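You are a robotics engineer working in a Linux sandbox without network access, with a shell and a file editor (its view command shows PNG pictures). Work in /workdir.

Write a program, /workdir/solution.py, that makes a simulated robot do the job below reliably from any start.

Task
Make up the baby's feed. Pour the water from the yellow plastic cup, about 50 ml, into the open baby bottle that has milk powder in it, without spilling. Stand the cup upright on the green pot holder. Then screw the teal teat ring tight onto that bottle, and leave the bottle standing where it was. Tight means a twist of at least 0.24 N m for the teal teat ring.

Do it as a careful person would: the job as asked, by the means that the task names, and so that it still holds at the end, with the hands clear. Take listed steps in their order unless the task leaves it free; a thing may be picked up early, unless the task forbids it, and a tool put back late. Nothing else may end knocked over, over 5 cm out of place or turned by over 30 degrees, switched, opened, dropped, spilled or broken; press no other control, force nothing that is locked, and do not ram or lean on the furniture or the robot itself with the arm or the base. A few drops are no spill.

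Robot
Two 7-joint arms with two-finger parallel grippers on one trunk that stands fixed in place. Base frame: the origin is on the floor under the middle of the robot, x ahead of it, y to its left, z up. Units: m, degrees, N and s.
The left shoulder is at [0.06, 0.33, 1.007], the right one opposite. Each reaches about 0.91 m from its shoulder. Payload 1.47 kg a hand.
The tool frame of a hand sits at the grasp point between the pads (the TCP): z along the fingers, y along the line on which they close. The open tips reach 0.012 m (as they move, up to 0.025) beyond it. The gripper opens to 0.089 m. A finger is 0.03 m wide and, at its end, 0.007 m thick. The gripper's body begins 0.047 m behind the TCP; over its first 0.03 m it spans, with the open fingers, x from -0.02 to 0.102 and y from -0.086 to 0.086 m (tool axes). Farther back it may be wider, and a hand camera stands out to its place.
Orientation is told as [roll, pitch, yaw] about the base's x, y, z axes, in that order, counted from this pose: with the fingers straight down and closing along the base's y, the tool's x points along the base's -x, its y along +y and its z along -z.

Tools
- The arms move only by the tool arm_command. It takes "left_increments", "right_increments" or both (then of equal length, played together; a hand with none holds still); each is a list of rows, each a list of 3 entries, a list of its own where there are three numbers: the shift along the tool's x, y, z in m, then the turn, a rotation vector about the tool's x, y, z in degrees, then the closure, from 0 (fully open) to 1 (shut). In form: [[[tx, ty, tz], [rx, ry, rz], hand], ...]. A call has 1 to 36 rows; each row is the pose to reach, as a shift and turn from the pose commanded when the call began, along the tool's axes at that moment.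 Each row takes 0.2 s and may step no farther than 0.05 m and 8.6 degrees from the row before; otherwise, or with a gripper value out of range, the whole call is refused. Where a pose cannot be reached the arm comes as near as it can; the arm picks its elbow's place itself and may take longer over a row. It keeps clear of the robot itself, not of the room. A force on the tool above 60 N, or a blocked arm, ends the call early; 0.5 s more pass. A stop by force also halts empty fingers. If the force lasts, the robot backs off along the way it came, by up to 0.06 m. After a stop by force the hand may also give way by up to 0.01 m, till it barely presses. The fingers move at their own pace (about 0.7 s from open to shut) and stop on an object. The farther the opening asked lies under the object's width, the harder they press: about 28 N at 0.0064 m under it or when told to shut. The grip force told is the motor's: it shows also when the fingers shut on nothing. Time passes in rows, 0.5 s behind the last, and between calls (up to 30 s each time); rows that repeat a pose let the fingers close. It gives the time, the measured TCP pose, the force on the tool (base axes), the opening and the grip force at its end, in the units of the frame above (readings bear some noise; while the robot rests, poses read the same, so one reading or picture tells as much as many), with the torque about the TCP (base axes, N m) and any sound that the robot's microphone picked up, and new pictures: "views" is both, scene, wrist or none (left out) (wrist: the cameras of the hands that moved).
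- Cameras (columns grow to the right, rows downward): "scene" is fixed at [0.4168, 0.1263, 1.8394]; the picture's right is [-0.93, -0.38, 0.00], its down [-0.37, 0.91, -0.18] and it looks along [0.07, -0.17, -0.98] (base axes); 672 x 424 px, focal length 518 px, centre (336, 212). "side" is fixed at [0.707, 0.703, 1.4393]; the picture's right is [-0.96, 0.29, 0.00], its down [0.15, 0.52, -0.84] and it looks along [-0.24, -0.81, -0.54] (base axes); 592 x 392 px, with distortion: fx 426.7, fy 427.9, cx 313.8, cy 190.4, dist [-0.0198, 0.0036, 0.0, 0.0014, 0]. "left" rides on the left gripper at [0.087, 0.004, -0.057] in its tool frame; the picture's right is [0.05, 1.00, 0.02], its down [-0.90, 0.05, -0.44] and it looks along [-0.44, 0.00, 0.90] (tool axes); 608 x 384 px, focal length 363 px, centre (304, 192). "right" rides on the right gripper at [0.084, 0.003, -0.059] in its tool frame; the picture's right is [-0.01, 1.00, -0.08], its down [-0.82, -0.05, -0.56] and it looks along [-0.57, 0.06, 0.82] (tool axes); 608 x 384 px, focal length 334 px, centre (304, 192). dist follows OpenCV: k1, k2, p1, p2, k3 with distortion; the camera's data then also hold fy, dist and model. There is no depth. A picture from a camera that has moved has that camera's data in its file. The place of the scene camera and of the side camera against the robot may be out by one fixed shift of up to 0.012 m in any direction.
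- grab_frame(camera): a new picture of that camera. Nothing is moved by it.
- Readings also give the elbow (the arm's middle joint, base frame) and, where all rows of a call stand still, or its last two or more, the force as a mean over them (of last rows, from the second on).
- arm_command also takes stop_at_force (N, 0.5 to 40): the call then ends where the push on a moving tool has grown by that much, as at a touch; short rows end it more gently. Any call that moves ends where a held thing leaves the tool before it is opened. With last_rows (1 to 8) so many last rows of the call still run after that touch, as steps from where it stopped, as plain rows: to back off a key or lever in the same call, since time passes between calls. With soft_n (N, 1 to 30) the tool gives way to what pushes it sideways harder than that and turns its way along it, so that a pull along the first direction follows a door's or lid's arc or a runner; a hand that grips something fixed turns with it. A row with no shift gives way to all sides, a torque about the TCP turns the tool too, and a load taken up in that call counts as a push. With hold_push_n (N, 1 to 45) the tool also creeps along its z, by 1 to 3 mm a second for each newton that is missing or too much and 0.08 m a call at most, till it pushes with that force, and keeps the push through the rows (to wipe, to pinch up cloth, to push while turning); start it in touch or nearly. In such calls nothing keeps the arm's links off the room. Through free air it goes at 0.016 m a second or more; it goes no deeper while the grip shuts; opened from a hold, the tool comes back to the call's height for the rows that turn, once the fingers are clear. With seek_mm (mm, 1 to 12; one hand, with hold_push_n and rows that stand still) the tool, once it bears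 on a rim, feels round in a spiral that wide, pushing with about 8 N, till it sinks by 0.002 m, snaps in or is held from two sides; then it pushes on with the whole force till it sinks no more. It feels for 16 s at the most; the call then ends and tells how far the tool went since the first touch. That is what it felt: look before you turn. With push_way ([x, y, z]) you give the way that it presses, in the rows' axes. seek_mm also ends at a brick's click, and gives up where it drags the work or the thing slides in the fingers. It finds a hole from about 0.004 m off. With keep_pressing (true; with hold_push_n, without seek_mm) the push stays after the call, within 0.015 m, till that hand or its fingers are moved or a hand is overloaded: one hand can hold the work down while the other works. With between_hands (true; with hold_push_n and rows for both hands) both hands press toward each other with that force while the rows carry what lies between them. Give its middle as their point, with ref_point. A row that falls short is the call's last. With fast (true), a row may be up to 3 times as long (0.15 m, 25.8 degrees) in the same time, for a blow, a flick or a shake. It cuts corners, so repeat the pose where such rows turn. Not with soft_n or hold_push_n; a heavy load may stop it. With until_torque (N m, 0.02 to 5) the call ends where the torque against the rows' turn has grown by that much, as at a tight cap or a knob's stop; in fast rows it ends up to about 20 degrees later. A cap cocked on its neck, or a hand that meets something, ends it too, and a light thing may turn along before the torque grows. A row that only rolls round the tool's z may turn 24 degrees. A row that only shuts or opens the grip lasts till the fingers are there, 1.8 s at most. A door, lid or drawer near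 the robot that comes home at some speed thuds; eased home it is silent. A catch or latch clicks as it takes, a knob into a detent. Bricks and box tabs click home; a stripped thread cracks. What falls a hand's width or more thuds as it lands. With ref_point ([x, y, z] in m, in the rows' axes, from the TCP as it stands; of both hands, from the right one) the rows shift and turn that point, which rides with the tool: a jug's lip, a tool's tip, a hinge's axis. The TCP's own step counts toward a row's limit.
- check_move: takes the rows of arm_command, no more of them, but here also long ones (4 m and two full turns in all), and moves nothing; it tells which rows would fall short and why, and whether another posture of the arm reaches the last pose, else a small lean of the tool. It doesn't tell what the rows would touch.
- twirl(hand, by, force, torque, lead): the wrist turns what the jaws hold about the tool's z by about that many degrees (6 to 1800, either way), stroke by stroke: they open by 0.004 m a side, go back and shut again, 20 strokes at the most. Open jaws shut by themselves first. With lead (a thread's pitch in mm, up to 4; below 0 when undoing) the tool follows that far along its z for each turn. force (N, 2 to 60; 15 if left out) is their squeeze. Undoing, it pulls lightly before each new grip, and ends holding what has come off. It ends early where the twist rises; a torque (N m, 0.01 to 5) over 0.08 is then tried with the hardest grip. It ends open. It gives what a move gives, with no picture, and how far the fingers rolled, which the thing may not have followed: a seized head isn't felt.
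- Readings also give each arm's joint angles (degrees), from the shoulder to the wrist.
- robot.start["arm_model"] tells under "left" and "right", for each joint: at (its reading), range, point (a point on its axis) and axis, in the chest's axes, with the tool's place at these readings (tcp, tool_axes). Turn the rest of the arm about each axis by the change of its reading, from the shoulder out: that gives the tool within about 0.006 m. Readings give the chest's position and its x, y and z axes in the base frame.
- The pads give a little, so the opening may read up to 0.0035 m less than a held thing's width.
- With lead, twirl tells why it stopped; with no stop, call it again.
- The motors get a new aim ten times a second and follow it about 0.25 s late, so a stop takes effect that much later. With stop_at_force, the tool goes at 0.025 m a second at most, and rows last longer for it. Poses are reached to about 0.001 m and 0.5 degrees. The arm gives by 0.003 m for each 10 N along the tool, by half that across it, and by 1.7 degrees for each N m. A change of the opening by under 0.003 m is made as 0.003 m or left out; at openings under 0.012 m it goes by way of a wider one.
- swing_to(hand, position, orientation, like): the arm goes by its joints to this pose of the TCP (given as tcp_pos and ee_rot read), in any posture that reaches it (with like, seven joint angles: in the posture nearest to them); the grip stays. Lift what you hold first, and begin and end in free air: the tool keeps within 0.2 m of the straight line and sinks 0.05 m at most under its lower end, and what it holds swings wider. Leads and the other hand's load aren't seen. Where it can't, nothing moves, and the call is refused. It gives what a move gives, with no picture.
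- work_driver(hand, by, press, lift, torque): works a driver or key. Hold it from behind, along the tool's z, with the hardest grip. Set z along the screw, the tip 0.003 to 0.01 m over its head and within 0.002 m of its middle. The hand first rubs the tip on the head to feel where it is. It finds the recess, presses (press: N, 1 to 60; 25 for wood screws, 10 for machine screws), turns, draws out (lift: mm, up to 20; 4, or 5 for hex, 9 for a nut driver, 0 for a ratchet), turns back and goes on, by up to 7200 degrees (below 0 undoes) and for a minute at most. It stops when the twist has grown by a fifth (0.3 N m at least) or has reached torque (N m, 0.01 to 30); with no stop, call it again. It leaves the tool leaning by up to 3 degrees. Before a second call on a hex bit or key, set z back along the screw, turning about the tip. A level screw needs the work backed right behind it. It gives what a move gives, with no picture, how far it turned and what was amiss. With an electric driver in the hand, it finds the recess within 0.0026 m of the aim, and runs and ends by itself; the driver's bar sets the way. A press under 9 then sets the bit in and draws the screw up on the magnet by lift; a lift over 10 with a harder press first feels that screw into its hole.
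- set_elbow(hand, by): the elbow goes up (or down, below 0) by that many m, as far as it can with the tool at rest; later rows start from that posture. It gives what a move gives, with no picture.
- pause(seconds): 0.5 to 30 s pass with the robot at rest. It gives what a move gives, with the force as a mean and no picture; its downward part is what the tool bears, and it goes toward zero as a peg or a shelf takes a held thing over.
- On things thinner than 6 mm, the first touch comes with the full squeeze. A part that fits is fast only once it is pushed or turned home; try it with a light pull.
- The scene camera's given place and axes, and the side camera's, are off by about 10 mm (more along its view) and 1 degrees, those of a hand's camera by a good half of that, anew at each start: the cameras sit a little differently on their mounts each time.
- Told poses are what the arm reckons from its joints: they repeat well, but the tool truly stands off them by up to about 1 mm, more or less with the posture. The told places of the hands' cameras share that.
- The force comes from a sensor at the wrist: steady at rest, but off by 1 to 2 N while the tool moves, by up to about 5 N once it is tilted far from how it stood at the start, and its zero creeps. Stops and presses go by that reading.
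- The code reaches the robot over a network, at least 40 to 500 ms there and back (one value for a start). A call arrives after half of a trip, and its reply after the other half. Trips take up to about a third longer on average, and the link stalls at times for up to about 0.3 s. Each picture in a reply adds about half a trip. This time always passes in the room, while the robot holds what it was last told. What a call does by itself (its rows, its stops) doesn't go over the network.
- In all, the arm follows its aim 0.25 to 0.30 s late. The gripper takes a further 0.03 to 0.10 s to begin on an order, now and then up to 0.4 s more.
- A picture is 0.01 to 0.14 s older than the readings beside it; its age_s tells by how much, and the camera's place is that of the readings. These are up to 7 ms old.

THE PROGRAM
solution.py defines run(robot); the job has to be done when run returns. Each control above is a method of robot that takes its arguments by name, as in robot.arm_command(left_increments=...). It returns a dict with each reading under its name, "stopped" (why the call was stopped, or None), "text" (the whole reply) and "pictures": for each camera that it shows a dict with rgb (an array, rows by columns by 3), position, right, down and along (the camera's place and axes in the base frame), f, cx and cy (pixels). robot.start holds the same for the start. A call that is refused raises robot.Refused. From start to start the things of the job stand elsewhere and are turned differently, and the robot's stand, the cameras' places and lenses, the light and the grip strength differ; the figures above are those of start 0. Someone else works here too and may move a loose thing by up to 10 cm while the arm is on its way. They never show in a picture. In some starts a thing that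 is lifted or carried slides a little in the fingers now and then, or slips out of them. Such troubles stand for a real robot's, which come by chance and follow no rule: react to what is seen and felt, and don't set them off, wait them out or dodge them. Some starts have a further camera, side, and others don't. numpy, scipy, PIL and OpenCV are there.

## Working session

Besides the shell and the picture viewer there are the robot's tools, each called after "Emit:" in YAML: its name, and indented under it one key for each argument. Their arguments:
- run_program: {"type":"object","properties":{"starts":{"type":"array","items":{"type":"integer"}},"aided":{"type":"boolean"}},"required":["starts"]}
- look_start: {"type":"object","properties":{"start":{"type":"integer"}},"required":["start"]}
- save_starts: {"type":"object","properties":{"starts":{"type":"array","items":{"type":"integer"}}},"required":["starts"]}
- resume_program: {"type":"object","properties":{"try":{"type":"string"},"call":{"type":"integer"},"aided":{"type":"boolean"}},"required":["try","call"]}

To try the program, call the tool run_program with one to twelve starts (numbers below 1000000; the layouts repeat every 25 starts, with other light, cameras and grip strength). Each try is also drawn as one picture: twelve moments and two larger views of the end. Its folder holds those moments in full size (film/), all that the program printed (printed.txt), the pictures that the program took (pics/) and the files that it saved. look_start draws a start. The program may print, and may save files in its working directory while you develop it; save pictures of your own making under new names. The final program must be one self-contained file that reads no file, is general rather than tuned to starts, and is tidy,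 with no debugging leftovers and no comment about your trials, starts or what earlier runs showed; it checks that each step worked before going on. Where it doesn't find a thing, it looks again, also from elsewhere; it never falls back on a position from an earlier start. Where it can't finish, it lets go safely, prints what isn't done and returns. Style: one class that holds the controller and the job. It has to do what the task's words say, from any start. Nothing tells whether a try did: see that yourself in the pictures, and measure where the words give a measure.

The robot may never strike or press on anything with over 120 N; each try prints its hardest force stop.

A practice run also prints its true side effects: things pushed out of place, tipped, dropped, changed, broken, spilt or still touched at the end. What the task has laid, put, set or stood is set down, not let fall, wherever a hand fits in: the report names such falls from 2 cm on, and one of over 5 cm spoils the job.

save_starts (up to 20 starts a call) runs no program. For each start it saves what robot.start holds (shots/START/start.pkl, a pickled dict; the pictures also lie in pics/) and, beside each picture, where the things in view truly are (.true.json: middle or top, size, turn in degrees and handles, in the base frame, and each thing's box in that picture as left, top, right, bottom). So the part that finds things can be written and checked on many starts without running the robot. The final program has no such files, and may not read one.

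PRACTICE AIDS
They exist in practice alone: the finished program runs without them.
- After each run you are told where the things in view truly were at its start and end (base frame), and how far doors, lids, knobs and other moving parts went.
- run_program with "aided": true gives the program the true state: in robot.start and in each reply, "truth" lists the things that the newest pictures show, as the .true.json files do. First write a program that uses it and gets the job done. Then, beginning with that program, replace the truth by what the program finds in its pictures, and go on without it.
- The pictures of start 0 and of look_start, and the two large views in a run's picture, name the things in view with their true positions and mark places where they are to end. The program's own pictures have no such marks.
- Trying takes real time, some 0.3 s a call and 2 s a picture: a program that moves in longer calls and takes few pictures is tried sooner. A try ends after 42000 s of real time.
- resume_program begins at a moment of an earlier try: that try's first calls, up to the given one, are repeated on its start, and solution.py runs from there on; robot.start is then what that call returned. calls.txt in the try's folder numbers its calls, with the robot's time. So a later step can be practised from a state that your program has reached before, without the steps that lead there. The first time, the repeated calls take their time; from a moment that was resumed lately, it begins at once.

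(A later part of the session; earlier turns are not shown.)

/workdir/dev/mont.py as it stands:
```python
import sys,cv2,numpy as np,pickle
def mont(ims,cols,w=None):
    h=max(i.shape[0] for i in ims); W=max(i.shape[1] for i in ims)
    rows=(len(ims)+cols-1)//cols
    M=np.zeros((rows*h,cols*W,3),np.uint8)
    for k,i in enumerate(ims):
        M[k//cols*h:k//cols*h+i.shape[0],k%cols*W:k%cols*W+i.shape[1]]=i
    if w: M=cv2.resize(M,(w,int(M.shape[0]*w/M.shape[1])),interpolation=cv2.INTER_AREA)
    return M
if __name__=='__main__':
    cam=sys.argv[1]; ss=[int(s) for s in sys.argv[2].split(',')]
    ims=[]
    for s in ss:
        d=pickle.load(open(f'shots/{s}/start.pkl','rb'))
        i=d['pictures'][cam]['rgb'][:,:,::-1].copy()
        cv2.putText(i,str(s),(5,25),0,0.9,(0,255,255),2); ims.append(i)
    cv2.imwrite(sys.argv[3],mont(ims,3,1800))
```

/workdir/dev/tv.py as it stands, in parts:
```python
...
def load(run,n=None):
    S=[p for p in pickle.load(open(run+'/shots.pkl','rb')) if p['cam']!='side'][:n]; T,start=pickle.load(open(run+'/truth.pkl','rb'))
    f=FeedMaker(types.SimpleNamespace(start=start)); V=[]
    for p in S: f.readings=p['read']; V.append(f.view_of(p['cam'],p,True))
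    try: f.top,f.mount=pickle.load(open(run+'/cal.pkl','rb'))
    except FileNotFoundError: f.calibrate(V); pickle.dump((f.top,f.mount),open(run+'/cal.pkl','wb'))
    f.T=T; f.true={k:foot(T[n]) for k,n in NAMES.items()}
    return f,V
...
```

View /workdir/dev/m1.png

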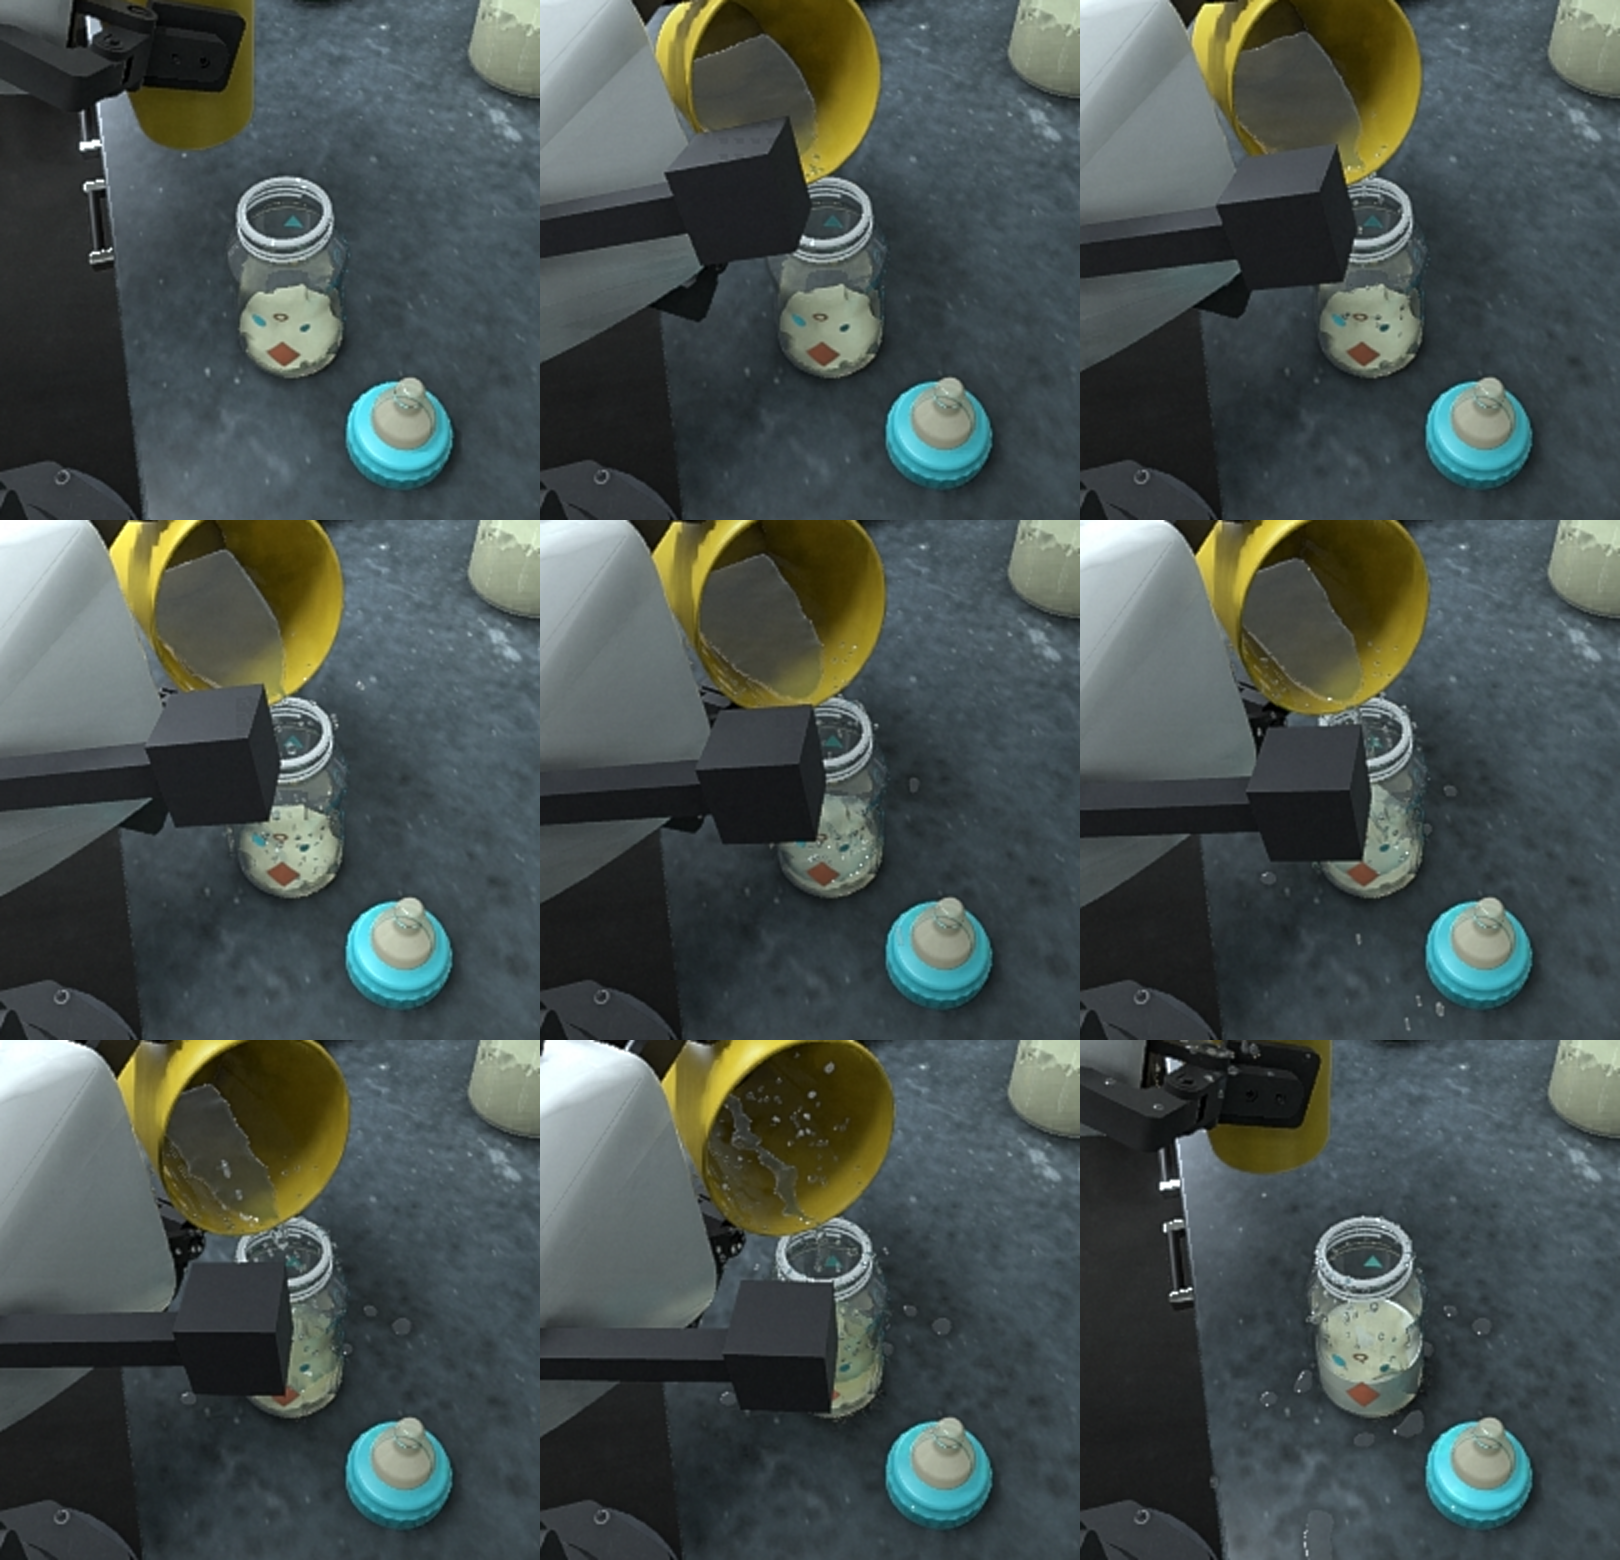

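```bash
cd /workdir && echo "[(7,8,3,()),(1,3,3,()),(7,3,3,()),(11,3,3,()),(5,3,1,()),(7,3,12,())]" > dev/queue.txt
```

```text
(no output)
```

Emit:
resume_program:
  try: "017_start1012"
  call: 53

```text
start 1012: the program ran to its end; ended at 143 s after 13 calls; force stops 0; side effects: child cup is still touched; picture: runs/020_start1012/film.png
truly, at the start (base frame, m): plastic cup middle [0.582, 0.034, 0.891], turned -40.0 degrees; baby bottle middle [0.471, -0.149, 0.887], turned 51.0 degrees; pot holder middle [0.645, 0.228, 0.847], turned 10.0 degrees; teal teat ring middle [0.498, -0.219, 0.868], turned -52.0 degrees
truly, at the end (base frame, m): plastic cup middle [0.453, -0.053, 0.974], turned -41.0 degrees; baby bottle middle [0.471, -0.149, 0.887], turned 51.0 degrees; pot holder middle [0.645, 0.228, 0.847], turned 10.0 degrees; teal teat ring middle [0.498, -0.219, 0.868], turned -52.0 degrees; kettle switch middle [0.631, -0.491, 1.03], turned to 0.0 degrees (shut 0.0, open 12.0); milk powder jar middle [0.704, 0.011, 0.888], turned -54.0 degrees; measuring scoop middle [0.723, 0.02, 0.882], turned -145.0 degrees; jar lid middle [0.729, -0.114, 0.848], turned -94.0 degrees; kettle lid middle [0.731, -0.454, 1.026], turned to -0.0 degrees (shut 0.0, open 80.0); electric kettle middle [0.706, -0.463, 0.938], turned -160.0 degrees
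truly, parts that move: kettle switch turns from 0 (shut) to 12 (open) degrees: 0 at the start, 0 to 0 on the way, 0 at the end; kettle lid turns from 0 (shut) to 80 (open) degrees: -0 at the start, -0 to -0 on the way, -0 at the end
(7, 8, 3, ()) slid [ 5.8 -0.3 -4. ] 0.066
```

Emit:
resume_program:
  try: "017_start1012"
  call: 53

```text
start 1012: the program ran to its end; ended at 143 s after 13 calls; force stops 0; side effects: child cup is still touched; picture: runs/021_start1012/film.png
truly, at the start (base frame, m): plastic cup middle [0.582, 0.034, 0.891], turned -40.0 degrees; baby bottle middle [0.471, -0.149, 0.887], turned 51.0 degrees; pot holder middle [0.645, 0.228, 0.847], turned 10.0 degrees; teal teat ring middle [0.498, -0.219, 0.868], turned -52.0 degrees
truly, at the end (base frame, m): plastic cup middle [0.453, -0.052, 0.967], turned -45.0 degrees; baby bottle middle [0.471, -0.15, 0.887], turned 51.0 degrees; pot holder middle [0.645, 0.228, 0.847], turned 10.0 degrees; teal teat ring middle [0.498, -0.219, 0.868], turned -52.0 degrees; kettle switch middle [0.631, -0.491, 1.03], turned to 0.0 degrees (shut 0.0, open 12.0); milk powder jar middle [0.704, 0.011, 0.888], turned -54.0 degrees; measuring scoop middle [0.723, 0.02, 0.882], turned -145.0 degrees; jar lid middle [0.729, -0.114, 0.848], turned -94.0 degrees; kettle lid middle [0.731, -0.454, 1.026], turned to -0.0 degrees (shut 0.0, open 80.0); electric kettle middle [0.706, -0.463, 0.938], turned -160.0 degrees
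truly, parts that move: kettle switch turns from 0 (shut) to 12 (open) degrees: 0 at the start, 0 to 0 on the way, 0 at the end; kettle lid turns from 0 (shut) to 80 (open) degrees: -0 at the start, -0 to -0 on the way, -0 at the end
(1, 3, 3, ()) slid [ 0.6 -0.3  0.3] 0.068
```

Emit:
resume_program:
  try: "017_start1012"
  call: 53

```text
start 1012: the program ran to its end; ended at 143 s after 13 calls; force stops 0; side effects: child cup is still touched; picture: runs/022_start1012/film.png
truly, at the start (base frame, m): plastic cup middle [0.582, 0.034, 0.891], turned -40.0 degrees; baby bottle middle [0.471, -0.149, 0.887], turned 51.0 degrees; pot holder middle [0.645, 0.228, 0.847], turned 10.0 degrees; teal teat ring middle [0.498, -0.219, 0.868], turned -52.0 degrees
truly, at the end (base frame, m): plastic cup middle [0.454, -0.053, 0.973], turned -41.0 degrees; baby bottle middle [0.471, -0.149, 0.887], turned 51.0 degrees; pot holder middle [0.645, 0.228, 0.847], turned 10.0 degrees; teal teat ring middle [0.498, -0.219, 0.868], turned -52.0 degrees; kettle switch middle [0.631, -0.491, 1.03], turned to 0.0 degrees (shut 0.0, open 12.0); milk powder jar middle [0.704, 0.011, 0.888], turned -54.0 degrees; measuring scoop middle [0.723, 0.02, 0.882], turned -145.0 degrees; jar lid middle [0.729, -0.114, 0.848], turned -94.0 degrees; kettle lid middle [0.731, -0.454, 1.026], turned to -0.0 degrees (shut 0.0, open 80.0); electric kettle middle [0.706, -0.463, 0.938], turned -160.0 degrees
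truly, parts that move: kettle switch turns from 0 (shut) to 12 (open) degrees: 0 at the start, 0 to 0 on the way, 0 at the end; kettle lid turns from 0 (shut) to 80 (open) degrees: -0 at the start, -0 to -0 on the way, -0 at the end
(7, 3, 3, ()) slid [ 5.6 -0.4 -2.6] 0.068
```

Emit:
resume_program:
  try: "017_start1012"
  call: 53

```text
start 1012: the program ran to its end; ended at 143 s after 13 calls; force stops 0; side effects: child cup is still touched; picture: runs/023_start1012/film.png
truly, at the start (base frame, m): plastic cup middle [0.582, 0.034, 0.891], turned -40.0 degrees; baby bottle middle [0.471, -0.149, 0.887], turned 51.0 degrees; pot holder middle [0.645, 0.228, 0.847], turned 10.0 degrees; teal teat ring middle [0.498, -0.219, 0.868], turned -52.0 degrees
truly, at the end (base frame, m): plastic cup middle [0.453, -0.052, 0.97], turned -42.0 degrees; baby bottle middle [0.471, -0.149, 0.887], turned 51.0 degrees; pot holder middle [0.645, 0.228, 0.847], turned 10.0 degrees; teal teat ring middle [0.498, -0.219, 0.868], turned -52.0 degrees; kettle switch middle [0.631, -0.491, 1.03], turned to 0.0 degrees (shut 0.0, open 12.0); milk powder jar middle [0.704, 0.011, 0.888], turned -54.0 degrees; measuring scoop middle [0.723, 0.02, 0.882], turned -145.0 degrees; jar lid middle [0.729, -0.114, 0.848], turned -94.0 degrees; kettle lid middle [0.731, -0.454, 1.026], turned to -0.0 degrees (shut 0.0, open 80.0); electric kettle middle [0.706, -0.463, 0.938], turned -160.0 degrees
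truly, parts that move: kettle switch turns from 0 (shut) to 12 (open) degrees: 0 at the start, 0 to 0 on the way, 0 at the end; kettle lid turns from 0 (shut) to 80 (open) degrees: -0 at the start, -0 to -0 on the way, -0 at the end
(11, 3, 3, ()) slid [ 2.6  0.2 -1.4] 0.068
```

Emit:
resume_program:
  try: "017_start1012"
  call: 53

```text
start 1012: the program ran to its end; ended at 164 s after 15 calls; force stops 0; side effects: child cup is still touched; picture: runs/024_start1012/film.png
truly, at the start (base frame, m): plastic cup middle [0.582, 0.034, 0.891], turned -40.0 degrees; baby bottle middle [0.471, -0.149, 0.887], turned 51.0 degrees; pot holder middle [0.645, 0.228, 0.847], turned 10.0 degrees; teal teat ring middle [0.498, -0.219, 0.868], turned -52.0 degrees
truly, at the end (base frame, m): plastic cup middle [0.453, -0.052, 0.967], turned -45.0 degrees; baby bottle middle [0.471, -0.149, 0.887], turned 51.0 degrees; pot holder middle [0.645, 0.228, 0.847], turned 10.0 degrees; teal teat ring middle [0.498, -0.219, 0.868], turned -52.0 degrees; kettle switch middle [0.631, -0.491, 1.03], turned to 0.0 degrees (shut 0.0, open 12.0); milk powder jar middle [0.704, 0.011, 0.888], turned -54.0 degrees; measuring scoop middle [0.723, 0.02, 0.882], turned -145.0 degrees; jar lid middle [0.729, -0.114, 0.848], turned -94.0 degrees; kettle lid middle [0.731, -0.454, 1.026], turned to -0.0 degrees (shut 0.0, open 80.0); electric kettle middle [0.706, -0.463, 0.938], turned -160.0 degrees
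truly, parts that move: kettle switch turns from 0 (shut) to 12 (open) degrees: 0 at the start, 0 to 0 on the way, 0 at the end; kettle lid turns from 0 (shut) to 80 (open) degrees: -0 at the start, -0 to -0 on the way, -0 at the end
(5, 3, 1, ()) slid [ 0.6 -0.1 -0.3] 0.068
```

Emit:
resume_program:
  try: "017_start1012"
  call: 53

```text
start 1012: the program ran to its end; ended at 135 s after 12 calls; force stops 0; side effects: child cup is still touched; picture: runs/025_start1012/film.png
truly, at the start (base frame, m): plastic cup middle [0.582, 0.034, 0.891], turned -40.0 degrees; baby bottle middle [0.471, -0.149, 0.887], turned 51.0 degrees; pot holder middle [0.645, 0.228, 0.847], turned 10.0 degrees; teal teat ring middle [0.498, -0.219, 0.868], turned -52.0 degrees
truly, at the end (base frame, m): plastic cup middle [0.453, -0.053, 0.967], turned -42.0 degrees; baby bottle middle [0.471, -0.149, 0.887], turned 51.0 degrees; pot holder middle [0.645, 0.228, 0.847], turned 10.0 degrees; teal teat ring middle [0.498, -0.219, 0.868], turned -52.0 degrees; kettle switch middle [0.631, -0.491, 1.03], turned to 0.0 degrees (shut 0.0, open 12.0); milk powder jar middle [0.704, 0.011, 0.888], turned -54.0 degrees; measuring scoop middle [0.723, 0.02, 0.882], turned -145.0 degrees; jar lid middle [0.729, -0.114, 0.848], turned -94.0 degrees; kettle lid middle [0.731, -0.454, 1.026], turned to -0.0 degrees (shut 0.0, open 80.0); electric kettle middle [0.706, -0.463, 0.938], turned -160.0 degrees
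truly, parts that move: kettle switch turns from 0 (shut) to 12 (open) degrees: 0 at the start, 0 to 0 on the way, 0 at the end; kettle lid turns from 0 (shut) to 80 (open) degrees: -0 at the start, -0 to -0 on the way, -0 at the end
(7, 3, 12, ()) slid [ 0.4  0.1 -0.2] 0.0664
```

```bash
cd /workdir; cat > dev/tsplash.py <<'E'
import sys,pickle,cv2,glob; sys.path.insert(0,'dev')
import numpy as np
from mont import mont
out=[]
for r in sorted(glob.glob('runs/*/ims.pkl'))[-int(sys.argv[1]):]:
    par,ims=pickle.load(open(r,'rb')); im=np.clip(ims[-1][90:340,190:480,::-1]*1.6,0,255).astype(np.uint8); im=cv2.resize(im,None,fx=2,fy=2,interpolation=cv2.INTER_CUBIC)
    cv2.putText(im,str(par),(5,25),0,0.9,(255,0,255),2); out.append(im)
cv2.imwrite('dev/m1.png',mont(out,3,1740))
E
python dev/tsplash.py 6
```

```text
(no output)
```

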